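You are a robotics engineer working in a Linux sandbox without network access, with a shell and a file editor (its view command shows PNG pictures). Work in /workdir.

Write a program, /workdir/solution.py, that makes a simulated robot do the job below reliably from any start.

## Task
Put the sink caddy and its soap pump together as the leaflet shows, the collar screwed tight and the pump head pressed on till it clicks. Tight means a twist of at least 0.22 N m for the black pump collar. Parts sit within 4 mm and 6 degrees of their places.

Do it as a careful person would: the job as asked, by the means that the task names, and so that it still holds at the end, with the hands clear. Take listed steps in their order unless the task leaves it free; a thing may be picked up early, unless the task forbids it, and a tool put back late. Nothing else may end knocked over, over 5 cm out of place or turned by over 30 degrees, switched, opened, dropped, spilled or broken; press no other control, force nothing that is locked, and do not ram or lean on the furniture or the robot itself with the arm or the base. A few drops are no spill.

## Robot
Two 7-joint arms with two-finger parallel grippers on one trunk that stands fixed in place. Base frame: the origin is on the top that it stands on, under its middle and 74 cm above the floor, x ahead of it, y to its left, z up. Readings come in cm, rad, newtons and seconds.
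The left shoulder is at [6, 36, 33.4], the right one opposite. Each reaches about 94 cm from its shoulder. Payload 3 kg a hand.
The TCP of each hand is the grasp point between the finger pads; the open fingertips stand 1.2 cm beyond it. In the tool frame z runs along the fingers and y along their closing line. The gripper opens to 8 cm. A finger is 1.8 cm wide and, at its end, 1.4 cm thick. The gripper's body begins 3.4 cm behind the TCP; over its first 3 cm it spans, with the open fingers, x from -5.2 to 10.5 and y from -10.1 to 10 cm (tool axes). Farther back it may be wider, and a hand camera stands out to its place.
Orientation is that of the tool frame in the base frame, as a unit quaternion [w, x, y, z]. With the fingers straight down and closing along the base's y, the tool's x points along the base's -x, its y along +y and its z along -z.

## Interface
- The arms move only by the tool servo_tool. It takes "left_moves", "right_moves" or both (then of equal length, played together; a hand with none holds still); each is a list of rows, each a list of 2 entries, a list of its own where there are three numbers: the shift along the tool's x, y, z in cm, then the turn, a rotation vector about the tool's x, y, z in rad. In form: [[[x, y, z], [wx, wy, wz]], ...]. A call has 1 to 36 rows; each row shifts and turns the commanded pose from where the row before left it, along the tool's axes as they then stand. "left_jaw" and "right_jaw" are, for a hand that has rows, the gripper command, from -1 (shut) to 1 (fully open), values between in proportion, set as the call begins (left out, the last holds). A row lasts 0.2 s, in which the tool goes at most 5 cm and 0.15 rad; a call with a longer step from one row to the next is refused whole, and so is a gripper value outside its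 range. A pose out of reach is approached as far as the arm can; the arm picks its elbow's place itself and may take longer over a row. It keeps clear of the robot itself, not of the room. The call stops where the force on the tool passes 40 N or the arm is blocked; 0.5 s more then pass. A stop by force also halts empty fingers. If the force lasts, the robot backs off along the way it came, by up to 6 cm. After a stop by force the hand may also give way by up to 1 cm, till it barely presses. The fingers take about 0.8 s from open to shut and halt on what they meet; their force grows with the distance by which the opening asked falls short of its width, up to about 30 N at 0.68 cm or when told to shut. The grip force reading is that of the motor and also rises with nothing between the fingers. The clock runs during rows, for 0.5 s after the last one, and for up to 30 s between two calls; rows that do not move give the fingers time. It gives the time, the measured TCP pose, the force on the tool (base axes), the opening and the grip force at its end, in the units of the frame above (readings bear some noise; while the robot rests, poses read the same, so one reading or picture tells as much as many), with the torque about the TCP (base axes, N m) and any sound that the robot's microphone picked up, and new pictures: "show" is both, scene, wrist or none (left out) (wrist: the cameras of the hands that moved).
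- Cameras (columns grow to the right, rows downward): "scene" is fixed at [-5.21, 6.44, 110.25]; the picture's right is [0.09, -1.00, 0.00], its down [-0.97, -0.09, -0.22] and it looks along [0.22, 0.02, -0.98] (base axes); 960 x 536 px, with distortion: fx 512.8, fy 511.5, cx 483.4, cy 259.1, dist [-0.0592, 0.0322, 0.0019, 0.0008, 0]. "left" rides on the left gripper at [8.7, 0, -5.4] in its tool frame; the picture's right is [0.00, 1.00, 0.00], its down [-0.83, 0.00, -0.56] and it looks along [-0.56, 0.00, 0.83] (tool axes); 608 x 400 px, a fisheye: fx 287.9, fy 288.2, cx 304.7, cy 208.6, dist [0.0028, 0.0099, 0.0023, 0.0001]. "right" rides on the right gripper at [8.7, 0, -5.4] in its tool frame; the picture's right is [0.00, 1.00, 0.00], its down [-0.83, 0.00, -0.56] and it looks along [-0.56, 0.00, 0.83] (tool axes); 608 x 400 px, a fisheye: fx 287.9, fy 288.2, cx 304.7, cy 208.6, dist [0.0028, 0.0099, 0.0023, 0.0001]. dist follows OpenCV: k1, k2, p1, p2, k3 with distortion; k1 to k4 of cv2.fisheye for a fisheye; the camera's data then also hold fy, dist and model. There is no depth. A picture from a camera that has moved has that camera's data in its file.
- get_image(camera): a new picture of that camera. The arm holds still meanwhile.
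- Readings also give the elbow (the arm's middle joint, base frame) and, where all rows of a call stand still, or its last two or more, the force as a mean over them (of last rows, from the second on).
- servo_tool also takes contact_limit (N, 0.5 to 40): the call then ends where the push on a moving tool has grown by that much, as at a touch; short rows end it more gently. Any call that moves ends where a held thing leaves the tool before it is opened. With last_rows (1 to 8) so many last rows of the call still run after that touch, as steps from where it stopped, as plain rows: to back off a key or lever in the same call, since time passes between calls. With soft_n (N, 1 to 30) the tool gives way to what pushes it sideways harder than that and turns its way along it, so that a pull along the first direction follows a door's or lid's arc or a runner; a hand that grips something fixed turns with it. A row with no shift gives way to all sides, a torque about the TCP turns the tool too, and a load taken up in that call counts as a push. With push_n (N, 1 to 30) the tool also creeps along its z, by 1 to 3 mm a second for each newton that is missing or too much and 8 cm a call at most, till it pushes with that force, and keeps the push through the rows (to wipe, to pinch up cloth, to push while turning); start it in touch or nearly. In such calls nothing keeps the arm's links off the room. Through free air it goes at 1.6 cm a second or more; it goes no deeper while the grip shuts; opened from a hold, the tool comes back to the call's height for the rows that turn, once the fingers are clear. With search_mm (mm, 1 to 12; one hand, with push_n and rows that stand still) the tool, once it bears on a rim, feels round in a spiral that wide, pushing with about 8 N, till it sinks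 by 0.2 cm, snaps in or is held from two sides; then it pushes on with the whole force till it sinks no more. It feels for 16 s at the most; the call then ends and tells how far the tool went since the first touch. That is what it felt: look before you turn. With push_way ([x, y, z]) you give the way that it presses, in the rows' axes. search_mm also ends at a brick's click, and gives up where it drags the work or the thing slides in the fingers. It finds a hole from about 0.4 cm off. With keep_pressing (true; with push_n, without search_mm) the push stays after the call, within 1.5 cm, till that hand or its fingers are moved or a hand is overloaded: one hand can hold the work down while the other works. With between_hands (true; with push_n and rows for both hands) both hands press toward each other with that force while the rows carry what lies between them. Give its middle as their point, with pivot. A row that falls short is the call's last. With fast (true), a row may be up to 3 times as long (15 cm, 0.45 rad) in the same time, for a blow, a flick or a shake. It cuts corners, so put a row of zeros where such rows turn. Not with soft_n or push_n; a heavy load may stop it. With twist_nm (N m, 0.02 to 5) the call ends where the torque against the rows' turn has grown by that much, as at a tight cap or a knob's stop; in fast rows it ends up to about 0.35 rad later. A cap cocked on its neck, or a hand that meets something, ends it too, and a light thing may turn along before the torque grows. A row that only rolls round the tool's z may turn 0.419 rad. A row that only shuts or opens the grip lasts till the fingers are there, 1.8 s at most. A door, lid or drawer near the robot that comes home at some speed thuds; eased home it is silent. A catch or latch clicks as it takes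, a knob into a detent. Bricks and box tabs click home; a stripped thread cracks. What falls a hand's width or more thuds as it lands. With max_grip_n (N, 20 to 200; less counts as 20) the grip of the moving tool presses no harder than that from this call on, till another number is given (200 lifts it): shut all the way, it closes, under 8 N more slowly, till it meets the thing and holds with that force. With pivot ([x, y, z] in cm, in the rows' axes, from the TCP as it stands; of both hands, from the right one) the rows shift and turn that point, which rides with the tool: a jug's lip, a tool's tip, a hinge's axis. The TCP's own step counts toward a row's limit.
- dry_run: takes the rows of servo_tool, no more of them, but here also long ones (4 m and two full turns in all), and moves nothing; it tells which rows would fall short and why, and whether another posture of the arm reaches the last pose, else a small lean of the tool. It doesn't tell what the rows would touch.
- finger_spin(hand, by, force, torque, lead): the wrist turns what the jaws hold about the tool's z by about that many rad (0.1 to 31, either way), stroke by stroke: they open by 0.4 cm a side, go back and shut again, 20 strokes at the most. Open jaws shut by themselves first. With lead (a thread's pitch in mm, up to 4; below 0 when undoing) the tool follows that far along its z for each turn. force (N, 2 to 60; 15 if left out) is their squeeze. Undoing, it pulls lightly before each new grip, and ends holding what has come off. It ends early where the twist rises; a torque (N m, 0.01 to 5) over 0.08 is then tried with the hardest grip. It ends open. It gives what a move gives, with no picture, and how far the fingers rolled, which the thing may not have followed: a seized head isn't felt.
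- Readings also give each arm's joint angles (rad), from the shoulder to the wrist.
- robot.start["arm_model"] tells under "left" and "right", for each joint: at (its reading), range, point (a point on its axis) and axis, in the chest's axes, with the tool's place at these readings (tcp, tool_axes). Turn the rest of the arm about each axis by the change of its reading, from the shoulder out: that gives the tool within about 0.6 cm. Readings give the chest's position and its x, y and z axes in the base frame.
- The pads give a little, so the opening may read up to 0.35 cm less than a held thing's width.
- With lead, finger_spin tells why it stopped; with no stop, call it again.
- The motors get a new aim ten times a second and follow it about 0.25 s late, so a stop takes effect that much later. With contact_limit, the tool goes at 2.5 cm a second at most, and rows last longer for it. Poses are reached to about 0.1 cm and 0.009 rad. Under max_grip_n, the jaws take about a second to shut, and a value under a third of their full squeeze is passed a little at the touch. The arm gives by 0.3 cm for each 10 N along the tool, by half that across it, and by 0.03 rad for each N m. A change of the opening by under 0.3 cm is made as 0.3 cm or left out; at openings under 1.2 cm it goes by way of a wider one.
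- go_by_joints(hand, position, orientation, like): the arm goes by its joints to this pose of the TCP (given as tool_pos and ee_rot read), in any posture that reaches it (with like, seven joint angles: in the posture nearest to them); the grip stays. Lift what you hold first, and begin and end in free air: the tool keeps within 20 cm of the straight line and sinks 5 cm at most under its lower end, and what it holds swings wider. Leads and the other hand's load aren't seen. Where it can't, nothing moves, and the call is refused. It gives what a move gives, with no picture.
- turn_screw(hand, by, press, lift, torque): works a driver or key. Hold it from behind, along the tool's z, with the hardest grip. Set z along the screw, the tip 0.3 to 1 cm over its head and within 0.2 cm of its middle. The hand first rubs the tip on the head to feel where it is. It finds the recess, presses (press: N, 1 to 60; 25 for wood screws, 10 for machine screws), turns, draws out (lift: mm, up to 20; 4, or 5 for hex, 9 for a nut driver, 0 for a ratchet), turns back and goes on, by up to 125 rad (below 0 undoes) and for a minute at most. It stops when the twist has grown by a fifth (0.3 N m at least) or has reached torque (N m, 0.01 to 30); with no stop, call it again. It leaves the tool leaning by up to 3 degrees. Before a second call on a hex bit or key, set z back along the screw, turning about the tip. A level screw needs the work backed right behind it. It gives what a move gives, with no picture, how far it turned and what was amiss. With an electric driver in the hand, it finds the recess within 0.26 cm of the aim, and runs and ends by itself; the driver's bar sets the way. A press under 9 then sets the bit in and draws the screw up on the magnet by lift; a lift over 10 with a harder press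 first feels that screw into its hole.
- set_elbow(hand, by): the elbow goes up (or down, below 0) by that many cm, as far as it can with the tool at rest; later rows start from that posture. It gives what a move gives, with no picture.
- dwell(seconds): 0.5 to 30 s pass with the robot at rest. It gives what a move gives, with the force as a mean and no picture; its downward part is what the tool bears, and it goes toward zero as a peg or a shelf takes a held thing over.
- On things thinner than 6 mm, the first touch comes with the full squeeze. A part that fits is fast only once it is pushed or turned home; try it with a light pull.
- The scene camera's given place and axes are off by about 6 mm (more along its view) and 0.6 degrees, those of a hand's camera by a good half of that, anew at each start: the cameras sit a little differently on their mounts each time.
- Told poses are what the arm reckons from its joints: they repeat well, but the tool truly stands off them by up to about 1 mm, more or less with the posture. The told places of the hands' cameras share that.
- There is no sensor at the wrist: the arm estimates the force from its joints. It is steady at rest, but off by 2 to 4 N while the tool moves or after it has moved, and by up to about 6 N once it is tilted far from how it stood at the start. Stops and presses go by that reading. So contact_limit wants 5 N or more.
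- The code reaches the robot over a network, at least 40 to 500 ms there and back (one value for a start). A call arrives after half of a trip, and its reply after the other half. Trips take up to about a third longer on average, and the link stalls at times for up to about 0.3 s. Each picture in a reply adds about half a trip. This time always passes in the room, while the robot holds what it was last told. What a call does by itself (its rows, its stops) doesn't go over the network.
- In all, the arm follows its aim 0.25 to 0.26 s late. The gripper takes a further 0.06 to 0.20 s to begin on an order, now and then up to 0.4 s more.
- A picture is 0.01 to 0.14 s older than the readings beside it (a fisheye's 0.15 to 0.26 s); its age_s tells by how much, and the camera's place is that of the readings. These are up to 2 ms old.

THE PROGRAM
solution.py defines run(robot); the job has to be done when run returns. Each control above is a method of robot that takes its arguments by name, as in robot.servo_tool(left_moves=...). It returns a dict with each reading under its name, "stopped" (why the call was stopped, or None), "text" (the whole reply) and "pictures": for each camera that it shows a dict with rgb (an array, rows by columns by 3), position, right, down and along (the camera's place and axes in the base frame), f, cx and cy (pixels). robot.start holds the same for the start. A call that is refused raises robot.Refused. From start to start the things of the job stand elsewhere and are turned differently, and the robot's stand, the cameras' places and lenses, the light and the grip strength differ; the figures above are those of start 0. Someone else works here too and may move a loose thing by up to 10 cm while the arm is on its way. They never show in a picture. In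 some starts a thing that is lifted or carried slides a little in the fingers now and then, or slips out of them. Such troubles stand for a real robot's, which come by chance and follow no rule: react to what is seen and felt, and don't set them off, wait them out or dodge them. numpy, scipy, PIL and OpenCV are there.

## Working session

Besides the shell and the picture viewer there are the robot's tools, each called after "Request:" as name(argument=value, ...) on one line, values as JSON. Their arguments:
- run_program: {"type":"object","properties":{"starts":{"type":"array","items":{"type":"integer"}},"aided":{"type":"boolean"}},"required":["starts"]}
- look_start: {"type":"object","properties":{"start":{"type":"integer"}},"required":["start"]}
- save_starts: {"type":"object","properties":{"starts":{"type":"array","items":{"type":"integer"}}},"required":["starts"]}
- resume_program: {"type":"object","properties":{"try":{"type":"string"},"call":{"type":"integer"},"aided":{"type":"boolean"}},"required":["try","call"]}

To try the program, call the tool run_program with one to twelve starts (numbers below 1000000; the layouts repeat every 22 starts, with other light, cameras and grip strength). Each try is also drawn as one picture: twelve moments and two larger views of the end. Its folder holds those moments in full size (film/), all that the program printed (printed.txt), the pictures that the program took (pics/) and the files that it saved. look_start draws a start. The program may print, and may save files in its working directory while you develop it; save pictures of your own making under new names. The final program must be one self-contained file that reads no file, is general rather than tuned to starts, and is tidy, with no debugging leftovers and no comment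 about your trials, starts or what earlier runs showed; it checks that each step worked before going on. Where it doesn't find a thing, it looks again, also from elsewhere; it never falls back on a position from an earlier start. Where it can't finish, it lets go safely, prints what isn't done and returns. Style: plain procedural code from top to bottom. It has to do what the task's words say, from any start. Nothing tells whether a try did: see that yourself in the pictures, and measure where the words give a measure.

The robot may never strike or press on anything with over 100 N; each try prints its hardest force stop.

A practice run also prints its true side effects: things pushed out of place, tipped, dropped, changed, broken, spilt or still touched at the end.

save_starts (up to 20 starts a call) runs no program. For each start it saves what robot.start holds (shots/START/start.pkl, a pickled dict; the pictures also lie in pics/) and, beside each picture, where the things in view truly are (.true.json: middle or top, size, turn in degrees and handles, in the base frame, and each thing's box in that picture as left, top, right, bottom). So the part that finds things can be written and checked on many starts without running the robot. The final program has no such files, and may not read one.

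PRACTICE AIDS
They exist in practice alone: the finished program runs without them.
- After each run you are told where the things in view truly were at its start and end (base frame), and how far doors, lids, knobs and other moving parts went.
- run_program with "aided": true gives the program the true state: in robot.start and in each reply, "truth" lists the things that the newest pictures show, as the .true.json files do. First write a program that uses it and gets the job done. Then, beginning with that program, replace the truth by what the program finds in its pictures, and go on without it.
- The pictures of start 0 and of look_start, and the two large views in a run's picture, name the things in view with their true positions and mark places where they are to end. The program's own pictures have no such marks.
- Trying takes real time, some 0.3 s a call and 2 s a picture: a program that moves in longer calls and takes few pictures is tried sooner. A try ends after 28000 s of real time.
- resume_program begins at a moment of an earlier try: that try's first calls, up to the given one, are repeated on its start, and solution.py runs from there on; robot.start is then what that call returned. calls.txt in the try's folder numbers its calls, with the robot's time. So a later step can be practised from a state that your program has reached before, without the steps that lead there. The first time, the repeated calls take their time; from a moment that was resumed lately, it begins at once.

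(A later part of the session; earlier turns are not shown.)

Request:
run_program(starts=[44,45,46,55,52,65,47,60], aided=true)

```text
start 44: the program ran to its end; ended at 1038 s after 620 calls; force stops 0; side effects: pressed on wallx+ with the arm or base; picture: runs/018_start44/film.png
truly, at the start (base frame, cm): square soap bottle middle [35.6, 48.0, 6.3], turned 75.0 degrees; white pump barrel middle [46.7, 26.8, 6.7], turned -89.0 degrees; steel valve ball middle [49.2, 31.7, 1.5], turned 37.0 degrees; pump spring middle [26.1, 23.2, 1.9], turned -16.0 degrees; pump plunger middle [35.7, 35.2, 3.0], turned -1.0 degrees; square rail post middle [46.9, -18.1, 7.5], turned -2.0 degrees; square rail post middle [46.7, -24.5, 7.5], turned -2.0 degrees; steel cloth rail middle [35.4, -32.1, 2.7], turned -92.0 degrees; slatted drip grid middle [23.1, -17.6, 1.4], turned 96.0 degrees; scouring stone middle [9.2, -21.1, 1.3], turned -164.0 degrees; orange brush cup middle [40.2, -16.2, 2.9], turned -18.0 degrees; wooden palm brush middle [38.2, -25.3, 4.5], turned -92.0 degrees; black pump collar middle [22.9, 36.8, 1.9], turned -4.0 degrees; steel pump head middle [17.1, 43.4, 1.2], turned 161.0 degrees; caddy leaflet middle [63.8, 5.5, 13.3], turned -89.0 degrees; blue pump board middle [38.1, 33.9, 2.5], turned -89.0 degrees
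truly, at the end (base frame, cm): square soap bottle middle [35.6, 48.0, 6.3], turned 75.0 degrees; white pump barrel middle [46.7, 26.8, 6.7], turned -89.0 degrees; steel valve ball middle [49.2, 31.7, 1.5], turned 37.0 degrees; pump spring middle [26.1, 23.2, 1.9], turned -16.0 degrees; pump plunger middle [35.7, 35.2, 3.0], turned -1.0 degrees; square rail post middle [46.9, -18.1, 7.5], turned -2.0 degrees; square rail post middle [46.7, -24.5, 7.5], turned -2.0 degrees; steel cloth rail middle [35.4, -32.1, 2.7], turned -92.0 degrees; slatted drip grid middle [23.1, -17.6, 1.4], turned 96.0 degrees; scouring stone middle [9.2, -21.1, 1.3], turned -164.0 degrees; orange brush cup middle [40.2, -16.2, 2.9], turned -18.0 degrees; wooden palm brush middle [38.2, -25.3, 4.5], turned -92.0 degrees; black pump collar middle [22.9, 36.8, 1.9], turned -4.0 degrees; steel pump head middle [17.1, 43.4, 1.2], turned 161.0 degrees; blue pump board middle [38.1, 33.9, 2.5], turned -89.0 degrees; green caddy base middle [34.0, 5.8, 1.2], turned -90.0 degrees
t 1038 cpu 39 calls 620

start 45: the program ran to its end; ended at 880 s after 607 calls; force stops 0; side effects: pressed on filter chart with the arm or base; picture: runs/018_start45/film.png
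truly, at the start (base frame, cm): square soap bottle middle [47.8, 49.0, 6.6], turned 140.0 degrees; white pump barrel middle [45.3, 32.6, 6.7], turned -90.0 degrees; steel valve ball middle [38.7, 28.4, 1.5], turned -1.0 degrees; pump spring middle [32.1, 40.7, 1.9], turned 77.0 degrees; pump plunger middle [49.5, 37.3, 3.0], turned -179.0 degrees; square rail post middle [46.1, -11.9, 7.5], turned 1.0 degrees; square rail post middle [46.1, -18.3, 7.5], turned 1.0 degrees; steel cloth rail middle [35.2, -26.2, 2.7], turned -89.0 degrees; slatted drip grid middle [22.4, -12.3, 1.4], turned -18.0 degrees; scouring stone middle [11.7, -14.5, 1.3], turned 47.0 degrees; orange brush cup middle [39.4, -10.7, 2.9], turned 155.0 degrees; wooden palm brush middle [37.6, -19.4, 4.5], turned -89.0 degrees; black pump collar middle [17.3, 53.8, 1.4], turned -15.0 degrees; steel pump head middle [18.4, 33.3, 1.2], turned 79.0 degrees; caddy leaflet middle [64.6, 13.7, 13.3], turned -89.0 degrees; blue pump board middle [36.8, 39.8, 2.5], turned -90.0 degrees
truly, at the end (base frame, cm): square soap bottle middle [47.8, 49.0, 6.6], turned 140.0 degrees; white pump barrel middle [45.3, 32.6, 6.7], turned -90.0 degrees; steel valve ball middle [38.7, 28.4, 1.5], turned -1.0 degrees; pump spring middle [32.1, 40.7, 1.9], turned 77.0 degrees; pump plunger middle [49.5, 37.3, 3.0], turned -179.0 degrees; square rail post middle [46.1, -11.9, 7.5], turned 1.0 degrees; square rail post middle [46.1, -18.3, 7.5], turned 1.0 degrees; steel cloth rail middle [35.2, -26.2, 2.7], turned -89.0 degrees; slatted drip grid middle [22.4, -12.3, 1.4], turned -18.0 degrees; scouring stone middle [11.7, -14.5, 1.3], turned 47.0 degrees; orange brush cup middle [39.4, -10.7, 2.9], turned 155.0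 degrees; wooden palm brush middle [37.6, -19.4, 4.5], turned -89.0 degrees; black pump collar middle [17.3, 53.8, 1.4], turned -15.0 degrees; steel pump head middle [18.4, 33.3, 1.2], turned 79.0 degrees; blue caddy board middle [36.6, -18.2, 1.4], turned -89.0 degrees; yellow tube plug middle [19.8, -64.2, 0.8], turned -90.0 degrees
t 880 cpu 32 calls 607

start 46: the program ran to its end; ended at 216 s after 90 calls; force stops 0; side effects: none; picture: runs/018_start46/film.png
truly, at the start (base frame, cm): square soap bottle middle [44.1, 38.6, 6.6], turned 79.0 degrees; white pump barrel middle [45.3, 32.6, 6.7], turned -90.0 degrees; steel valve ball middle [25.3, 30.1, 1.5], turned 161.0 degrees; pump spring middle [44.5, 44.7, 1.9], turned -150.0 degrees; pump plunger middle [41.3, 47.0, 3.0], turned -122.0 degrees; square rail post middle [46.3, -12.0, 7.5], turned 0.0 degrees; square rail post middle [46.3, -18.4, 7.5], turned 0.0 degrees; steel cloth rail middle [35.3, -26.3, 2.7], turned -90.0 degrees; slatted drip grid middle [28.3, -34.2, 1.1], turned -125.0 degrees; scouring stone middle [16.9, -13.5, 1.3], turned -28.0 degrees; orange brush cup middle [34.2, -10.5, 2.9], turned -90.0 degrees; wooden palm brush middle [41.3, -14.3, 4.5], turned 108.0 degrees; black pump collar middle [29.9, 43.5, 2.2], turned 148.0 degrees; steel pump head middle [17.3, 53.6, 1.2], turned -43.0 degrees; caddy leaflet middle [64.2, 16.0, 13.3], turned -91.0 degrees; blue pump board middle [36.8, 39.8, 2.5], turned -90.0 degrees
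truly, at the end (base frame, cm): square soap bottle middle [44.1, 38.6, 6.6], turned 79.0 degrees; white pump barrel middle [45.3, 32.6, 6.7], turned -90.0 degrees; steel valve ball middle [25.3, 30.1, 1.5], turned 161.0 degrees; pump plunger middle [41.3, 47.0, 3.0], turned -122.0 degrees; square rail post middle [46.3, -12.0, 7.5], turned 0.0 degrees; square rail post middle [53.2, 3.2, 0.7], turned 56.0 degrees; steel cloth rail middle [35.2, -26.3, 2.7], turned -90.0 degrees; slatted drip grid middle [28.3, -34.2, 1.1], turned -125.0 degrees; scouring stone middle [16.9, -13.5, 1.3], turned -28.0 degrees; orange brush cup middle [34.2, -10.5, 2.9], turned -90.0 degrees; wooden palm brush middle [41.3, -14.3, 4.5], turned 108.0 degrees; black pump collar middle [29.9, 43.5, 2.2], turned 148.0 degrees; steel pump head middle [17.3, 53.6, 1.2], turned -43.0 degrees; blue caddy board middle [36.8, -18.2, 1.4], turned -90.0 degrees; caddy leaflet middle [64.2, 16.0, 13.3], turned -91.0 degrees; green caddy base middle [34.0, 10.8, 1.2], turned -90.0 degrees
post 1: the right arm was stopped (stopped (right hand): the held thing left the tool; the
post 1: there is no way to grip the post 1
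post 1: there is no way to grip the post 1
post 1: there is no way to grip the post 1
post 1: there is no way to grip the post 1
post 1: there is no way to grip the post 1
ile "solution.py", line 2348, in note
    if DEV.ntrouble>=int(json.load(open('/workdir/modes.json')).get('max',99)): raise Abort('too many troubles')
                                                                                ^^^^^^^^^^^^^^^^^^^^^^^^^^^^^^^^
<run_path>.Abort: too many troubles

t 216 cpu 95 calls 90

start 55: the program ran to its end; ended at 175 s after 76 calls; force stops 0; side effects: none; picture: runs/018_start55/film.png
truly, at the start (base frame, cm): square soap bottle middle [43.9, 47.6, 6.6], turned -9.0 degrees; white pump barrel middle [40.3, 37.6, 6.7], turned -90.0 degrees; steel valve ball middle [28.5, 36.3, 1.5], turned -61.0 degrees; pump spring middle [38.2, 49.4, 1.9], turned -51.0 degrees; pump plunger middle [44.4, 38.8, 3.0], turned -1.0 degrees; square rail post middle [42.1, -7.5, 7.5], turned 1.0 degrees; square rail post middle [42.2, -13.9, 7.5], turned 1.0 degrees; steel cloth rail middle [31.3, -21.9, 2.7], turned -89.0 degrees; slatted drip grid middle [7.5, -18.2, 0.7], turned 87.0 degrees; scouring stone middle [19.1, -8.9, 2.1], turned 135.0 degrees; orange brush cup middle [30.4, -6.0, 2.9], turned 129.0 degrees; wooden palm brush middle [32.0, -15.1, 4.5], turned 120.0 degrees; black pump collar middle [22.4, 59.4, 1.4], turned 66.0 degrees; steel pump head middle [19.3, 41.7, 2.0], turned 154.0 degrees; caddy leaflet middle [58.3, 20.8, 13.3], turned -89.0 degrees; blue pump board middle [31.8, 44.8, 2.5], turned -90.0 degrees
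truly, at the end (base frame, cm): square soap bottle middle [43.9, 47.6, 6.6], turned -9.0 degrees; white pump barrel middle [40.3, 37.6, 6.7], turned -90.0 degrees; steel valve ball middle [28.5, 36.3, 1.5], turned -61.0 degrees; pump spring middle [38.2, 49.4, 1.9], turned -51.0 degrees; pump plunger middle [44.4, 38.8, 3.0], turned -1.0 degrees; square rail post middle [42.1, -7.5, 7.5], turned 1.0 degrees; square rail post middle [40.0, 3.7, 0.7], turned 44.0 degrees; steel cloth rail middle [31.3, -21.9, 2.7], turned -89.0 degrees; slatted drip grid middle [7.5, -18.2, 0.7], turned 87.0 degrees; scouring stone middle [19.1, -8.9, 2.1], turned 135.0 degrees; orange brush cup middle [30.4, -6.0, 2.9], turned 129.0 degrees; wooden palm brush middle [32.0, -15.1, 4.5], turned 120.0 degrees; black pump collar middle [22.4, 59.4, 1.4], turned 66.0 degrees; steel pump head middle [19.3, 41.7, 2.0], turned 154.0 degrees; caddy leaflet middle [58.3, 20.8, 13.3], turned -89.0 degrees; green caddy base middle [29.0, 15.8, 1.2], turned -90.0 degrees
post 1: the right arm was stopped (stopped (right hand): the held thing left the tool; the
post 1: there is no way to grip the post 1
post 1: there is no way to grip the post 1
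post 1: there is no way to grip the post 1
post 1: there is no way to grip the post 1
post 1: there is no way to grip the post 1
ile "solution.py", line 2348, in note
    if DEV.ntrouble>=int(json.load(open('/workdir/modes.json')).get('max',99)): raise Abort('too many troubles')
                                                                                ^^^^^^^^^^^^^^^^^^^^^^^^^^^^^^^^
<run_path>.Abort: too many troubles

t 175 cpu 104 calls 76

start 52: the program ran to its end; ended at 2039 s after 623 calls; force stops 0; side effects: none; picture: runs/018_start52/film.png
truly, at the start (base frame, cm): square soap bottle middle [48.3, 47.9, 6.6], turned 5.0 degrees; white pump barrel middle [45.3, 32.6, 6.7], turned -90.0 degrees; steel valve ball middle [33.3, 26.4, 0.7], turned -139.0 degrees; pump spring middle [37.5, 38.2, 1.9], turned 145.0 degrees; pump plunger middle [50.3, 33.5, 3.0], turned 105.0 degrees; square rail post middle [46.3, -12.0, 7.5], turned 0.0 degrees; square rail post middle [46.3, -18.4, 7.5], turned 0.0 degrees; steel cloth rail middle [35.3, -26.3, 2.7], turned -90.0 degrees; slatted drip grid middle [23.9, -10.3, 1.5], turned 101.0 degrees; scouring stone middle [17.6, -25.4, 1.3], turned -171.0 degrees; orange brush cup middle [38.2, -9.5, 2.9], turned 138.0 degrees; wooden palm brush middle [37.8, -18.3, 4.5], turned 105.0 degrees; black pump collar middle [26.1, 36.0, 2.2], turned 91.0 degrees; steel pump head middle [15.9, 45.1, 1.2], turned -162.0 degrees; caddy leaflet middle [64.9, -0.1, 13.3], turned -90.0 degrees; blue pump board middle [36.8, 39.8, 2.5], turned -90.0 degrees
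truly, at the end (base frame, cm): square soap bottle middle [48.3, 48.2, 6.6], turned 4.0 degrees; white pump barrel middle [45.1, 32.9, 6.7], turned -91.0 degrees; steel valve ball middle [33.0, 28.1, 0.7], turned 122.0 degrees; pump spring middle [37.4, 38.6, 1.9], turned 144.0 degrees; pump plunger middle [50.1, 33.7, 3.0], turned 104.0 degrees; square rail post middle [38.5, 2.1, 6.9], turned 92.0 degrees; square rail post middle [37.7, 18.1, 6.9], turned 93.0 degrees; steel cloth rail middle [37.5, 7.2, 2.9], turned -4.0 degrees; slatted drip grid middle [23.9, -10.3, 1.5], turned 101.0 degrees; scouring stone middle [17.6, -25.4, 1.3], turned -171.0 degrees; orange brush cup middle [38.2, -9.5, 2.9], turned 138.0 degrees; wooden palm brush middle [37.8, -18.3, 4.5], turned 105.0 degrees; black pump collar middle [26.0, 36.6, 2.2], turned 91.0 degrees; steel pump head middle [15.9, 45.1, 1.2], turned -162.0 degrees; caddy leaflet middle [64.9, -0.1, 13.3], turned -90.0 degrees; green caddy base middle [34.1, 13.5, 1.2], turned -87.0 degrees
rail: the right hand did not arrive (stopped in row 7 (right hand): the force on the tool 
rail: the rail is not to be found
rail: the rail is not to be found
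rail: the rail is not to be found
rail: there is no way to grip the rail
rail: there is no way to grip the rail
ile "solution.py", line 2348, in note
    if DEV.ntrouble>=int(json.load(open('/workdir/modes.json')).get('max',99)): raise Abort('too many troubles')
                                                                                ^^^^^^^^^^^^^^^^^^^^^^^^^^^^^^^^
<run_path>.Abort: too many troubles

t 2039 cpu 1412 calls 623

start 65: the program ran to its end; ended at 437 s after 248 calls; force stops 0; side effects: none; picture: runs/018_start65/film.png
truly, at the start (base frame, cm): square soap bottle middle [35.2, 53.4, 6.3], turned 48.0 degrees; white pump barrel middle [45.3, 32.6, 6.7], turned -90.0 degrees; steel valve ball middle [45.1, 37.8, 1.5], turned -65.0 degrees; pump spring middle [37.4, 44.0, 1.9], turned 34.0 degrees; pump plunger middle [39.3, 27.3, 2.2], turned 5.0 degrees; square rail post middle [46.3, -12.0, 7.5], turned 0.0 degrees; square rail post middle [46.3, -18.4, 7.5], turned 0.0 degrees; steel cloth rail middle [35.2, -26.3, 2.7], turned -90.0 degrees; slatted drip grid middle [24.5, -10.1, 1.5], turned 137.0 degrees; scouring stone middle [27.6, -20.2, 2.1], turned 0.0 degrees; orange brush cup middle [34.6, -7.9, 2.9], turned 77.0 degrees; wooden palm brush middle [57.0, -26.2, 2.3], turned 100.0 degrees; black pump collar middle [25.6, 34.3, 2.2], turned -29.0 degrees; steel pump head middle [14.8, 50.1, 1.2], turned -65.0 degrees; caddy leaflet middle [62.8, 14.4, 13.3], turned -92.0 degrees; green caddy base middle [34.0, 10.8, 1.2], turned -90.0 degrees
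truly, at the end (base frame, cm): white pump barrel middle [45.3, 32.6, 6.7], turned -90.0 degrees; steel valve ball middle [45.1, 37.8, 1.5], turned -65.0 degrees; pump plunger middle [39.3, 27.3, 2.2], turned 5.0 degrees; square rail post middle [37.8, -0.7, 6.9], turned 90.0 degrees; square rail post middle [37.8, 15.3, 6.9], turned 90.0 degrees; steel cloth rail middle [37.8, 6.8, 11.9], turned 0.0 degrees; slatted drip grid middle [31.2, 11.6, 2.9], turned 90.0 degrees; scouring stone middle [27.6, -20.2, 2.1], turned 0.0 degrees; orange brush cup middle [32.1, 2.0, 3.1], turned -46.0 degrees; wooden palm brush middle [57.0, -26.2, 2.3], turned 100.0 degrees; black pump collar middle [25.6, 34.3, 2.2], turned -29.0 degrees; green caddy base middle [34.0, 10.8, 1.2], turned -90.0 degrees; caddy leaflet middle [62.8, 14.4, 13.3], turned -92.0 degrees; blue pump board middle [36.8, 39.8, 2.5], turned -90.0 degrees; blue caddy board middle [36.8, -18.2, 1.4], turned -90.0 degrees
grid: there is no way to grip the grid
grid: there is no way to grip the grid
grid: there is no way to grip the grid
grid: there is no way to grip the grid
grid: there is no way to grip the grid
grid: there is no way to grip the grid
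ile "solution.py", line 2348, in note
    if DEV.ntrouble>=int(json.load(open('/workdir/modes.json')).get('max',99)): raise Abort('too many troubles')
                                                                                ^^^^^^^^^^^^^^^^^^^^^^^^^^^^^^^^
<run_path>.Abort: too many troubles

t 435 cpu 182 calls 247

start 47: the program ran to its end; ended at 463 s after 192 calls; force stops 0; side effects: caddy ball is still touched; picture: runs/018_start47/film.png
truly, at the start (base frame, cm): square soap bottle middle [43.1, 52.9, 6.6], turned -5.0 degrees; white pump barrel middle [40.3, 37.6, 6.7], turned -90.0 degrees; steel valve ball middle [34.7, 32.5, 0.7], turned 75.0 degrees; pump spring middle [29.2, 35.0, 1.9], turned -65.0 degrees; pump plunger middle [25.7, 32.3, 2.2], turned 52.0 degrees; square rail post middle [41.7, -9.1, 7.5], turned -5.0 degrees; square rail post middle [41.2, -15.4, 7.5], turned -5.0 degrees; steel cloth rail middle [29.5, -22.4, 2.7], turned -95.0 degrees; slatted drip grid middle [23.1, -27.8, 1.2], turned 8.0 degrees; scouring stone middle [15.9, -15.9, 1.8], turned 98.0 degrees; orange brush cup middle [33.3, -7.8, 2.9], turned -95.0 degrees; wooden palm brush middle [32.6, -15.7, 4.5], turned -95.0 degrees; black pump collar middle [13.1, 54.8, 1.4], turned -8.0 degrees; steel pump head middle [25.4, 51.9, 2.0], turned 155.0 degrees; caddy leaflet middle [58.6, 16.6, 13.3], turned -92.0 degrees; blue pump board middle [31.8, 44.8, 2.5], turned -90.0 degrees
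truly, at the end (base frame, cm): square soap bottle middle [27.7, 25.5, 6.4], turned 0.0 degrees; white pump barrel middle [20.2, 20.6, 2.2], turned 105.0 degrees; steel valve ball middle [34.8, 32.6, 5.7], turned 76.0 degrees; pump spring middle [29.2, 35.0, 1.9], turned -65.0 degrees; pump plunger middle [25.7, 32.3, 2.2], turned 52.0 degrees; square rail post middle [41.7, -9.1, 7.5], turned -5.0 degrees; square rail post middle [41.2, -15.4, 7.5], turned -5.0 degrees; steel cloth rail middle [29.5, -22.4, 2.7], turned -95.0 degrees; slatted drip grid middle [23.1, -27.8, 1.2], turned 8.0 degrees; scouring stone middle [15.9, -15.9, 1.8], turned 98.0 degrees; orange brush cup middle [33.3, -7.8, 2.9], turned -95.0 degrees; wooden palm brush middle [32.6, -15.7, 4.5], turned -95.0 degrees; black pump collar middle [13.1, 54.8, 1.4], turned -8.0 degrees; steel pump head middle [25.4, 51.9, 2.0], turned 155.0 degrees; blue pump board middle [31.8, 44.8, 2.5], turned -90.0 degrees; green caddy base middle [29.0, 15.8, 1.2], turned -90.0 degrees
barrel: the left hand did not arrive (out of reach)
barrel: the barrel does not go in
ball: there is no way to grip the ball
ball: no free way for the right arm
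ball: no free way for the right arm
ball: no free way for the right arm
ile "solution.py", line 2348, in note
    if DEV.ntrouble>=int(json.load(open('/workdir/modes.json')).get('max',99)): raise Abort('too many troubles')
                                                                                ^^^^^^^^^^^^^^^^^^^^^^^^^^^^^^^^
<run_path>.Abort: too many troubles

t 463 cpu 197 calls 192

start 60: the program ran to its end; ended at 688 s after 306 calls; force stops 0; side effects: none; picture: runs/018_start60/film.png
truly, at the start (base frame, cm): square soap bottle middle [59.4, 29.3, 2.8], turned -6.0 degrees; white pump barrel middle [45.3, 22.6, 6.7], turned -90.0 degrees; steel valve ball middle [45.9, 29.2, 1.5], turned -27.0 degrees; pump spring middle [47.3, 17.1, 1.1], turned -166.0 degrees; pump plunger middle [45.2, 44.5, 0.6], turned 20.0 degrees; square rail post middle [46.3, -22.0, 7.5], turned 0.0 degrees; square rail post middle [46.3, -28.4, 7.5], turned 0.0 degrees; steel cloth rail middle [35.3, -36.3, 2.7], turned -90.0 degrees; slatted drip grid middle [28.8, -24.1, 1.5], turned 127.0 degrees; scouring stone middle [17.5, -20.5, 1.3], turned -141.0 degrees; orange brush cup middle [37.8, -21.4, 2.9], turned -90.0 degrees; wooden palm brush middle [41.1, -31.1, 4.5], turned -172.0 degrees; black pump collar middle [32.0, 40.8, 2.2], turned 134.0 degrees; steel pump head middle [19.7, 28.4, 1.2], turned -55.0 degrees; caddy leaflet middle [63.1, 2.9, 13.3], turned -91.0 degrees; blue pump board middle [36.8, 29.8, 2.5], turned -90.0 degrees
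truly, at the end (base frame, cm): square soap bottle middle [32.6, 10.6, 6.4], turned 1.0 degrees; pump plunger middle [32.5, 10.6, 14.4], turned 119.0 degrees; square rail post middle [46.3, -22.0, 7.5], turned 0.0 degrees; square rail post middle [46.3, -28.4, 7.5], turned 0.0 degrees; steel cloth rail middle [35.3, -36.3, 2.7], turned -90.0 degrees; slatted drip grid middle [28.8, -24.1, 1.5], turned 127.0 degrees; scouring stone middle [17.5, -20.5, 1.3], turned -141.0 degrees; orange brush cup middle [37.8, -21.4, 2.9], turned -90.0 degrees; wooden palm brush middle [41.1, -31.1, 4.5], turned -172.0 degrees; black pump collar middle [32.6, 10.6, 12.4], turned 157.0 degrees; steel pump head middle [30.6, 10.8, 16.5], turned -93.0 degrees; blue pump board middle [36.8, 29.8, 2.5], turned -90.0 degrees; blue caddy board middle [36.8, -28.2, 1.4], turned -90.0 degrees
bottle: the left hand did not arrive (stopped in row 5 (left hand): the force on the tool 
head: the right hand did not arrive (out of reach)
head: the right hand did not arrive (out of reach)
The caddy and its pump are put together.
t 688 cpu 223 calls 306
```

```bash
cd /workdir; ls; ls runs | tail -30; wc -l src/*; cat /tmp/top.txt | head -20
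```

```text
dev
modes.json
pics
resume.txt
runs
shots
solution.py
src
start0
013_start7
013_start8
014_start7
015_start22
015_start25
015_start26
015_start28
015_start32
015_start33
015_start35
015_start37
015_start38
015_start40
015_start41
015_start43
016_start29
016_start33
016_start34
017_start22
017_start23
017_start27
017_start30
018_start44
018_start45
018_start46
018_start47
018_start52
018_start55
018_start60
018_start65
    74 src/10_geometry.py
    83 src/20_shapes.py
   106 src/22_models.py
   119 src/30_camera.py
   173 src/35_fit.py
   300 src/40_see.py
   203 src/50_arm.py
   222 src/60_motion.py
    88 src/65_watch.py
   136 src/70_plan.py
   155 src/75_stock.py
   214 src/80_handle.py
   122 src/85_places.py
   222 src/90_steps.py
  2217 total
top - 14:45:50 up  5:44,  0 users,  load average: 1.95, 2.46, 1.68
Tasks: 114 total, 3 running, 111 sleep, 0 d-sleep, 0 stopped, 0 zombie
%Cpu(s): 54.5 us,  2.3 sy,  0.0 ni, 40.9 id,  2.3 wa,  0.0 hi,  0.0 si,  0.0 st 
MiB Mem :   3984.7 total,   1735.9 free,   1912.6 used,    561.6 buff/cache     
MiB Swap:      0.0 total,      0.0 free,      0.0 used.   2072.1 avail Mem 

  PID USER      PR  NI    VIRT    RES    SHR S  %CPU  %MEM     TIME+ COMMAND
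 5922 agent     20   0  620068 310656  58176 R  98.4   7.6   1:24.95 python3.13
 5958 agent     20   0  621196 311656  58040 R   4.9   7.6   1:13.60 python3.13
    1 root      10 -10   72832  19820   9192 S   0.0   0.5   0:39.60 process_a+
    2 root      20   0       0      0      0 S   0.0   0.0   0:00.02 kthreadd
    3 root      20   0       0      0      0 S   0.0   0.0   0:00.00 pool_work+
    4 root       0 -20       0      0      0 I   0.0   0.0   0:00.00 kworker/R+
    5 root       0 -20       0      0      0 I   0.0   0.0   0:00.00 kworker/R+
    6 root       0 -20       0      0      0 I   0.0   0.0   0:00.00 kworker/R+
    7 root       0 -20       0      0      0 I   0.0   0.0   0:00.00 kworker/R+
    8 root       0 -20       0      0      0 I   0.0   0.0   0:00.00 kworker/R+
   10 root       0 -20       0      0      0 I   0.0   0.0   0:00.00 kworker/0+
   13 root       0 -20       0      0      0 I   0.0   0.0   0:00.00 kworker/R+
   14 root      20   0       0      0      0 S   0.0   0.0   0:00.02 ksoftirqd+
```

```bash
cd /workdir; cat src/10_geometry* src/20_shapes* src/22_models*
```

```text
from types import SimpleNamespace as Record

import cv2
import numpy as np
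from scipy.sparse.csgraph import dijkstra
from scipy.spatial import cKDTree
from scipy.spatial.distance import cdist
from scipy.spatial.transform import Rotation

HANDS = ('left', 'right')
OTHER = {'left': 'right', 'right': 'left'}
X, Y, Z = np.eye(3)
DEG = np.pi / 180
world = Record()


class Trouble(Exception):
    """A step did not work out."""


# ---------------------------------------------------------------- poses (4 x 4, cm and rad)

def unit(v):
    return v / (np.linalg.norm(v, axis=-1, keepdims=True) + 1e-12)


def shift(*xyz):
    pose = np.eye(4)
    pose[:3, 3] = np.ravel(xyz)
    return pose


def turn(vector):
    pose = np.eye(4)
    pose[:3, :3] = cv2.Rodrigues(np.asarray(vector, float))[0]
    return pose


def turn_about(point, vector):
    return shift(point) @ turn(vector) @ shift(-np.asarray(point, float))


def turn_of(pose):
    return Rotation.from_matrix(pose[..., :3, :3]).as_rotvec()


def angle_between(a, b):
    return np.arccos(np.clip(np.sum(unit(a) * unit(b), axis=-1), -1, 1))


def turn_between(a, b):
    """The shortest turn that takes direction a to direction b."""
    return unit(np.cross(a, b)) * angle_between(a, b)


def inverse(pose):
    return np.linalg.inv(pose)


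def moved(pose, points):
    return np.asarray(points, float) @ pose[:3, :3].T + pose[:3, 3]


def blend(a, b, part):
    pose = a @ turn(turn_of(inverse(a) @ b) * part)
    pose[:3, 3] = a[:3, 3] + (b[:3, 3] - a[:3, 3]) * part
    return pose


def fingers_down(yaw=0.0, pitch=0.0):
    """Tool axes; with no yaw the camera is on the robot's side, and pitch swings the fingers away from it."""
    return turn(Z * yaw) @ turn(Y * (np.pi - pitch))


# ---------------------------------------------------------------- shapes of the things

def pieces(length, step):
    return np.maximum(1, np.ceil(length / step)).astype(int)


def skin(rings, colour, step, closed=True):
    """A surface through rings of points: its triangles, and samples of its edges and faces."""
    rings = np.asarray(rings, float)
    rings, ahead = (rings, np.roll(rings, -1, axis=1)) if closed else (rings[:, :-1], rings[:, 1:])
    a, b, c, d = rings[:-1], ahead[:-1], ahead[1:], rings[1:]
    normal = unit(np.cross(c - a, d - b))
    start, end, one, two = (np.concatenate([u.reshape(-1, 3), v.reshape(-1, 3)]) for u, v in (
        (a[1:], a), (b[1:], d), (normal[:-1], np.roll(normal, 1, axis=1)), (normal[1:], normal)))
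    length = np.linalg.norm(end - start, axis=1)
    count = pieces(length, step) * ((length > 1e-6) & (angle_between(one, two) > DEG))
    edge = np.repeat(np.arange(len(count)), count)
    along = (np.arange(len(edge)) - np.repeat(np.cumsum(count) - count, count) + 0.5)[:, None]
    span = (end - start)[edge] / count[edge, None]
    faces = []
    for p, q, r, s, n in zip(*(v.reshape(-1, 3) for v in (a, b, c, d, normal))):
        across = pieces(max(np.linalg.norm(q - p), np.linalg.norm(r - s)), step * 1.5)
        up = pieces(np.linalg.norm(s - p), step * 1.5)
        u, v = (g.reshape(-1, 1) for g in np.meshgrid((np.arange(across) + 0.5) / across, (np.arange(up) + 0.5) / up))
        spot = (p + (q - p) * u) * (1 - v) + (s + (r - s) * u) * v
        area = np.linalg.norm(np.cross(r - p, s - q)) / 2 / len(spot)
        faces.append(np.hstack([spot, np.tile([*n, area, COLOURS.index(colour)], (len(spot), 1))]))
    triangles = np.concatenate([np.stack(t, axis=2).reshape(-1, 3, 3) for t in ((a, b, c), (a, c, d))])
    size = np.linalg.norm(np.cross(triangles[:, 1] - triangles[:, 0], triangles[:, 2] - triangles[:, 0]), axis=1)
    return Record(triangles=triangles[size > 1e-8], faces=np.concatenate(faces),
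                  edges=np.stack([start[edge] + span * along, span, one[edge], two[edge]], axis=1))


def lathe(profile, colour, step, at=np.eye(4)):
    """A round body from (radius, height) pairs that run out, up and in again."""
    sides = 32 if step < 0.35 else 16
    angle = (np.arange(sides) + 0.5) * 2 * np.pi / sides
    rings = [np.stack([r * np.cos(angle), r * np.sin(angle), np.full(sides, z)], axis=1) for r, z in profile]
    return skin(moved(at, rings), colour, step)


def prism(levels, colour, step, at=np.eye(4)):
    """A body from (half length, half width, corner radius, height) levels."""
    rings = []
    for x, y, r, z in levels:
        arc = np.linspace(0, np.pi / 2, 4) if any(level[2] for level in levels) else [0.0]
        rings.append([[sx * (x - r) + r * np.cos(k * np.pi / 2 + t), sy * (y - r) + r * np.sin(k * np.pi / 2 + t), z]
                      for k, (sx, sy) in enumerate(((1, 1), (-1, 1), (-1, -1), (1, -1))) for t in arc])
    return skin(moved(at, rings), colour, step)


def block(x, y, low, high, colour, step, at=np.eye(4)):
    return prism([(0, 0, 0, low), (x, y, 0, low), (x, y, 0, high), (0, 0, 0, high)], colour, step, at)


def pebble(x, y, high, radius, colour, step):
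    """A block with rounded edges."""
    arc = [(radius * (1 - np.sin(a)), radius * (1 - np.cos(a))) for a in np.linspace(0.02, np.pi / 2, 4)]
    levels = [(inset, rise) for inset, rise in arc] + [(inset, high - rise) for inset, rise in arc[::-1]]
    return prism([(0, 0, 0, 0)] + [(x - inset, y - inset, radius - inset, z) for inset, z in levels] + [(0, 0, 0, high)], colour, step)


def lid(x, y, z, holes, colour, step):
    """A level face, without edges, that leaves out the holes (middle x, middle y, half length, half width)."""
    cuts = [np.unique([-half, half] + [hole[k] + side * hole[k + 2] for hole in holes for side in (-1, 1)]) for k, half in enumerate((x, y))]
    strips = []
    for near, far in zip(cuts[1], cuts[1][1:]):
        ends = sorted([-x, x] + [hole[0] + side * hole[2] for hole in holes for side in (-1, 1) if abs((near + far) / 2 - hole[1]) < hole[3]])
        strips += [skin([[[a, near, z], [b, near, z]], [[a, far, z], [b, far, z]]], colour, step, False) for a, b in zip(ends[::2], ends[1::2])]
    return strips


def joined(*parts):
    shape = Record(**{key: np.concatenate([getattr(p, key) for p in parts]) for key in ('triangles', 'faces', 'edges')})
    shape.sharp = angle_between(shape.edges[:, 2], shape.edges[:, 3]) > 40 * DEG
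    points = np.concatenate([shape.triangles.reshape(-1, 3), shape.edges[:, 0], shape.faces[:, :3]])
    shape.cloud = points[np.unique(np.round(points / 0.25), axis=0, return_index=True)[1]]
    shape.middle = (points.min(axis=0) + points.max(axis=0)) / 2
    shape.weight = np.average(shape.faces[:, :3], axis=0, weights=shape.faces[:, 6])
    shape.radius = np.linalg.norm(points - shape.middle, axis=1).max()
    return shape


COLOURS = ('pale', 'blue', 'green', 'orange', 'wood', 'gold', 'red', 'black', 'steel', 'glint', 'stone')
BOARD_TOP, BASE_TOP = 0.8, 2.4
D = dict(yr0=0.9, yr2=1.09, yz2=11.625, qi=0.604, qr=0.692, q0=0.052, q1=2.115, kh2=2.179, kr2=1.612, hh2=2.123, hr2=1.105,
         hz1=1.752, hl1=4.357, hz3=1.594, ow=0.692, oh=12.949, rr0=0.28, rz=0.35, rt=20.141, gw=2.796, gl=4.009, gh=1.314, sy=3.627,
         w0=2.196, w6=1.9, wz6=4.0, w7=1.603, wz7=5.521, ew=1.902, el=3.11, eh=2.574, er=0.379, Px=13.734, Py=11.434, ax=8.531,
         ay=-7.186, ar=0.765, ax1=1.003, ay1=-6.967, ar1=1.138, az1=1.511, ax2=-2.984, ay2=-0.473, ar2=1.131, az2=1.568, ax3=-2.964, ay3=6.2,
         ar3=0.75, az3=2.098, tx=1.68, ty=5.492, tcx=9.457, tcy=3.02, vx=0.385, vy=1.371, vz=2.813, vcy=-8.053, vx1=4.955, vx2=-7.066,
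         by=9.802, bx=-1.413, bh=2.885, bz=0.731, gx=-1.815, gy=0.777, ghx=2.924, ghy=4.126, gz=1.877, cx=-1.804, cy=-8.819, cr=2.895,
         cz=0.974, sx=3.813, sy1=4.507, sy2=-11.521, sh=0.73, sz=0.333, Bx=5.679, By=14.0, Bz=2.4, bw=2.805, bt=10.005, bc=0.494,
         nr=1.472, ni=1.131, nz=11.578, tr=0.365, tz=6.535, yr=1.09, fz0=10.55, fz1=10.824, fr=1.5, yi=0.744, yz=11.774, pr=0.718,
         pz=0.894, ps=0.455, ph=4.281, kr=1.896, kh=2.783, ki=0.5, hr=1.311, hh=2.333, hsr=0.348, hz=1.72, hl=4.02, hl2=4.704,
         hz2=1.12, oz=11.607, orr=0.567, rr=0.49, rl=18.524, rk=0.849, ur=2.833, ui=2.467, uh=3.992, uf=0.383, sw=0.396, sp=0.586,
         w1=2.133, wz1=2.824, w2=2.333, wz2=3.674, w3=1.313, wz3=4.491, w4=1.674, wz4=6.502, w5=1.315, wz5=7.112)


def make_shape(name, step):
    """The thing's shape, sampled about every step cm; it stands on z = 0."""
    d = Record(**D)
    if name == 'base':
        holes = [(d.bx, d.by, d.bh, d.bh, d.bz), (d.gx, d.gy, d.ghx, d.ghy, d.gz),
                 (d.sx, d.sy1, d.sh, d.sh, d.sz), (d.sx, d.sy2, d.sh, d.sh, d.sz)]
        hollows = [prism([(x + 0.01, y + 0.01, 0, d.Bz), (x, y, 0, d.Bz), (x, y, 0, floor), (0, 0, 0, floor)], 'green', step, shift(cx, cy, 0))
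                   for cx, cy, x, y, floor in holes]
        return joined(prism([(0, 0, 0, 0), (d.Bx, d.By, 0, 0), (d.Bx, d.By, 0, d.Bz), (d.Bx - 0.01, d.By - 0.01, 0, d.Bz)], 'green', step),
                      lathe([(d.cr * 1.42, d.Bz), (d.cr, d.Bz), (d.cr, d.cz), (0, d.cz)], 'green', step, shift(d.cx, d.cy, 0)), *hollows,
                      *lid(d.Bx, d.By, d.Bz, holes + [(d.cx, d.cy, d.cr, d.cr)], 'green', step))
    if name == 'bottle':
        return joined(pebble(d.bw, d.bw, d.bt, d.bc, 'pale', step),
                      lathe([(d.nr, d.bt), (d.nr, d.nz), (d.ni, d.nz), (d.ni, d.bt)], 'pale', step))
    if name == 'barrel':
        return joined(lathe([(0, 0), (d.tr, 0), (d.tr, d.tz), (d.yr0, d.tz), (d.yr, d.tz + 0.2), (d.yr, d.fz0), (d.fr, d.fz0), (d.fr, d.fz1), (d.yr2, d.fz1),
                             (d.yr2, d.yz), (d.yi + 0.1, d.yz), (d.yi, d.yz2), (d.yi, 7)], 'pale', step))
    if name == 'ball':
        radius, rings = (0.68, 13) if step < 0.35 else (0.64, 7)
        return joined(lathe([(radius * np.sin(a), 0.7 - radius * np.cos(a)) for a in np.linspace(0, np.pi, rings)], 'glint', step))
    if name == 'spring':
        return joined(lathe([(d.qi, 0.1), (d.qr, d.q0), (d.qr, d.q1), (d.qi, d.q1), (d.qi, 0.1)], 'gold', step))
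    if name == 'plunger':
        return joined(lathe([(0, 0), (d.pr, 0), (d.pr, d.pz), (0, d.pz)], 'red', step),
                      lathe([(d.ps, d.pz), (d.ps, d.ph), (0, d.ph)], 'steel', step))
    if name == 'collar':
        return joined(lathe([(1.5, 2), (1.5, 0), (d.kr, 0), (d.kr, d.kh2), (d.kr2, d.kh), (d.ki, d.kh), (d.ki, 2)], 'black', step))
    if name == 'head':
        return joined(lathe([(0, 0), (d.hr, 0), (d.hr, d.hh2), (d.hr2, d.hh), (0, d.hh)], 'steel', step),
                      pipe([[-d.hr, 0, d.hz], [-d.hl, 0, d.hz1], [-d.hl1, 0, d.hz3], [-d.hl2, 0, d.hz2]], d.hsr, 'steel', step))
    if name == 'post':
        return joined(block(d.ow, d.ow, 0, d.oh, 'wood', step),
                      lathe([(0.69, 0.71), (d.orr, 0.71), (d.orr, -0.71), (0.69, -0.71)], 'wood', step, shift(0, 0, d.oz) @ turn(X * np.pi / 2)))
    if name == 'rail':
        return joined(lathe([(0, 0), (d.rr0, 0), (d.rr, d.rz), (d.rr, d.rl)], 'steel', step),
                      lathe([(0, d.rl), (d.rk, d.rl), (d.rk, d.rt - 0.15), (d.rk - 0.15, d.rt), (0, d.rt)], 'black', step))
    if name == 'cup':
        return joined(lathe([(0, 0), (d.ur, 0), (d.ur, d.uh), (d.ui, d.uh), (d.ui, d.uf), (0, d.uf)], 'orange', step))
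    if name == 'grid':
        return joined(block(d.gw, d.gl, 0, d.sp, 'wood', step),
                      *[block(d.gw, d.sw, d.sp, d.gh, 'wood', step, shift(0, y, 0)) for y in np.linspace(-d.sy, d.sy, 5)])
    if name == 'brush':
        return joined(lathe([(0, 0), (d.w0, 0), (d.w1, d.wz1), (d.w2, d.wz1), (d.w2, d.wz2), (d.w6, d.wz6), (d.w3, d.wz3), (d.w7, d.wz7), (d.w4, d.wz4), (d.w5, d.wz5), (0, d.wz5)], 'wood', step))
    if name == 'stone':
        return joined(pebble(d.ew, d.el, d.eh, d.er, 'stone', step))
    if name in ('pump board', 'caddy board'):
        plate = block(d.Px, d.Py, 0, BOARD_TOP, 'blue', step)
        plate.triangles = plate.triangles[:0]
    if name == 'pump board':
        return joined(plate, *[lathe([(r, BOARD_TOP), (r, z), (r - 0.3, z), (r - 0.3, BOARD_TOP)], 'blue', step, shift(x, y, 0))
                               for x, y, r, z in ((d.ax, d.ay, d.ar, 5), (d.ax1, d.ay1, d.ar1, d.az1), (d.ax2, d.ay2, d.ar2, d.az2), (d.ax3, d.ay3, d.ar3, d.az3))])
    if name == 'caddy board':
        return joined(plate, block(d.tx, d.ty, BOARD_TOP, 2.8, 'blue', step, shift(d.tcx, d.tcy, 0)),
                      *[block(d.vx, d.vy, BOARD_TOP, d.vz, 'blue', step, shift(x, d.vcy, 0)) for x in (d.vx1, d.vx2)])
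    if name == 'leaflet':
        sides = [skin([[[0, y, 0], [19.2, y, 0]], [[19.1, y, 26], [19.2, y, 26]]], 'pale', step, False) for y in (-20.5, 20.5)]
        sheet = joined(block(0.2, 21, 0, 32.7, 'pale', step, turn(Y * 0.63)))
        return variant(sheet, cloud=joined(sheet, *sides).cloud)


def pipe(path, radius, colour, step):
    """A round bar along a path in the x-z plane, closed at its end."""
    angle = (np.arange(16 if step < 0.35 else 8) + 0.5)[:, None] * np.pi / (8 if step < 0.35 else 4)
    rings = [point + radius * (np.cos(angle) * Y + np.sin(angle) * np.cross(way, Y))
             for point, way in zip(np.array(path), unit(np.gradient(path, axis=0)))]
    return skin(rings + [rings[0] * 0 + path[-1]], colour, step)


def variant(thing, **changes):
    return Record(**{**vars(thing), **changes})


def pose_of(thing):
    return thing.pose if thing.hand is None else tool_now(thing.hand) @ thing.pose


def middle_of(thing):
    return moved(pose_of(thing), thing.shape.middle)


def make_thing(name, pose):
    kind = name.rstrip(' 12')
    if kind not in SHAPES:
        fine, rough = (0.5, 1.5) if kind in ('pump board', 'caddy board', 'leaflet') else (0.25, 0.6)
        SHAPES[kind] = make_shape(kind, fine), make_shape(kind, rough)
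    return Record(name=name, kind=kind, shape=SHAPES[kind][0], rough=SHAPES[kind][1], pose=pose, hand=None, belief=0.0)


SHAPES = {}
```

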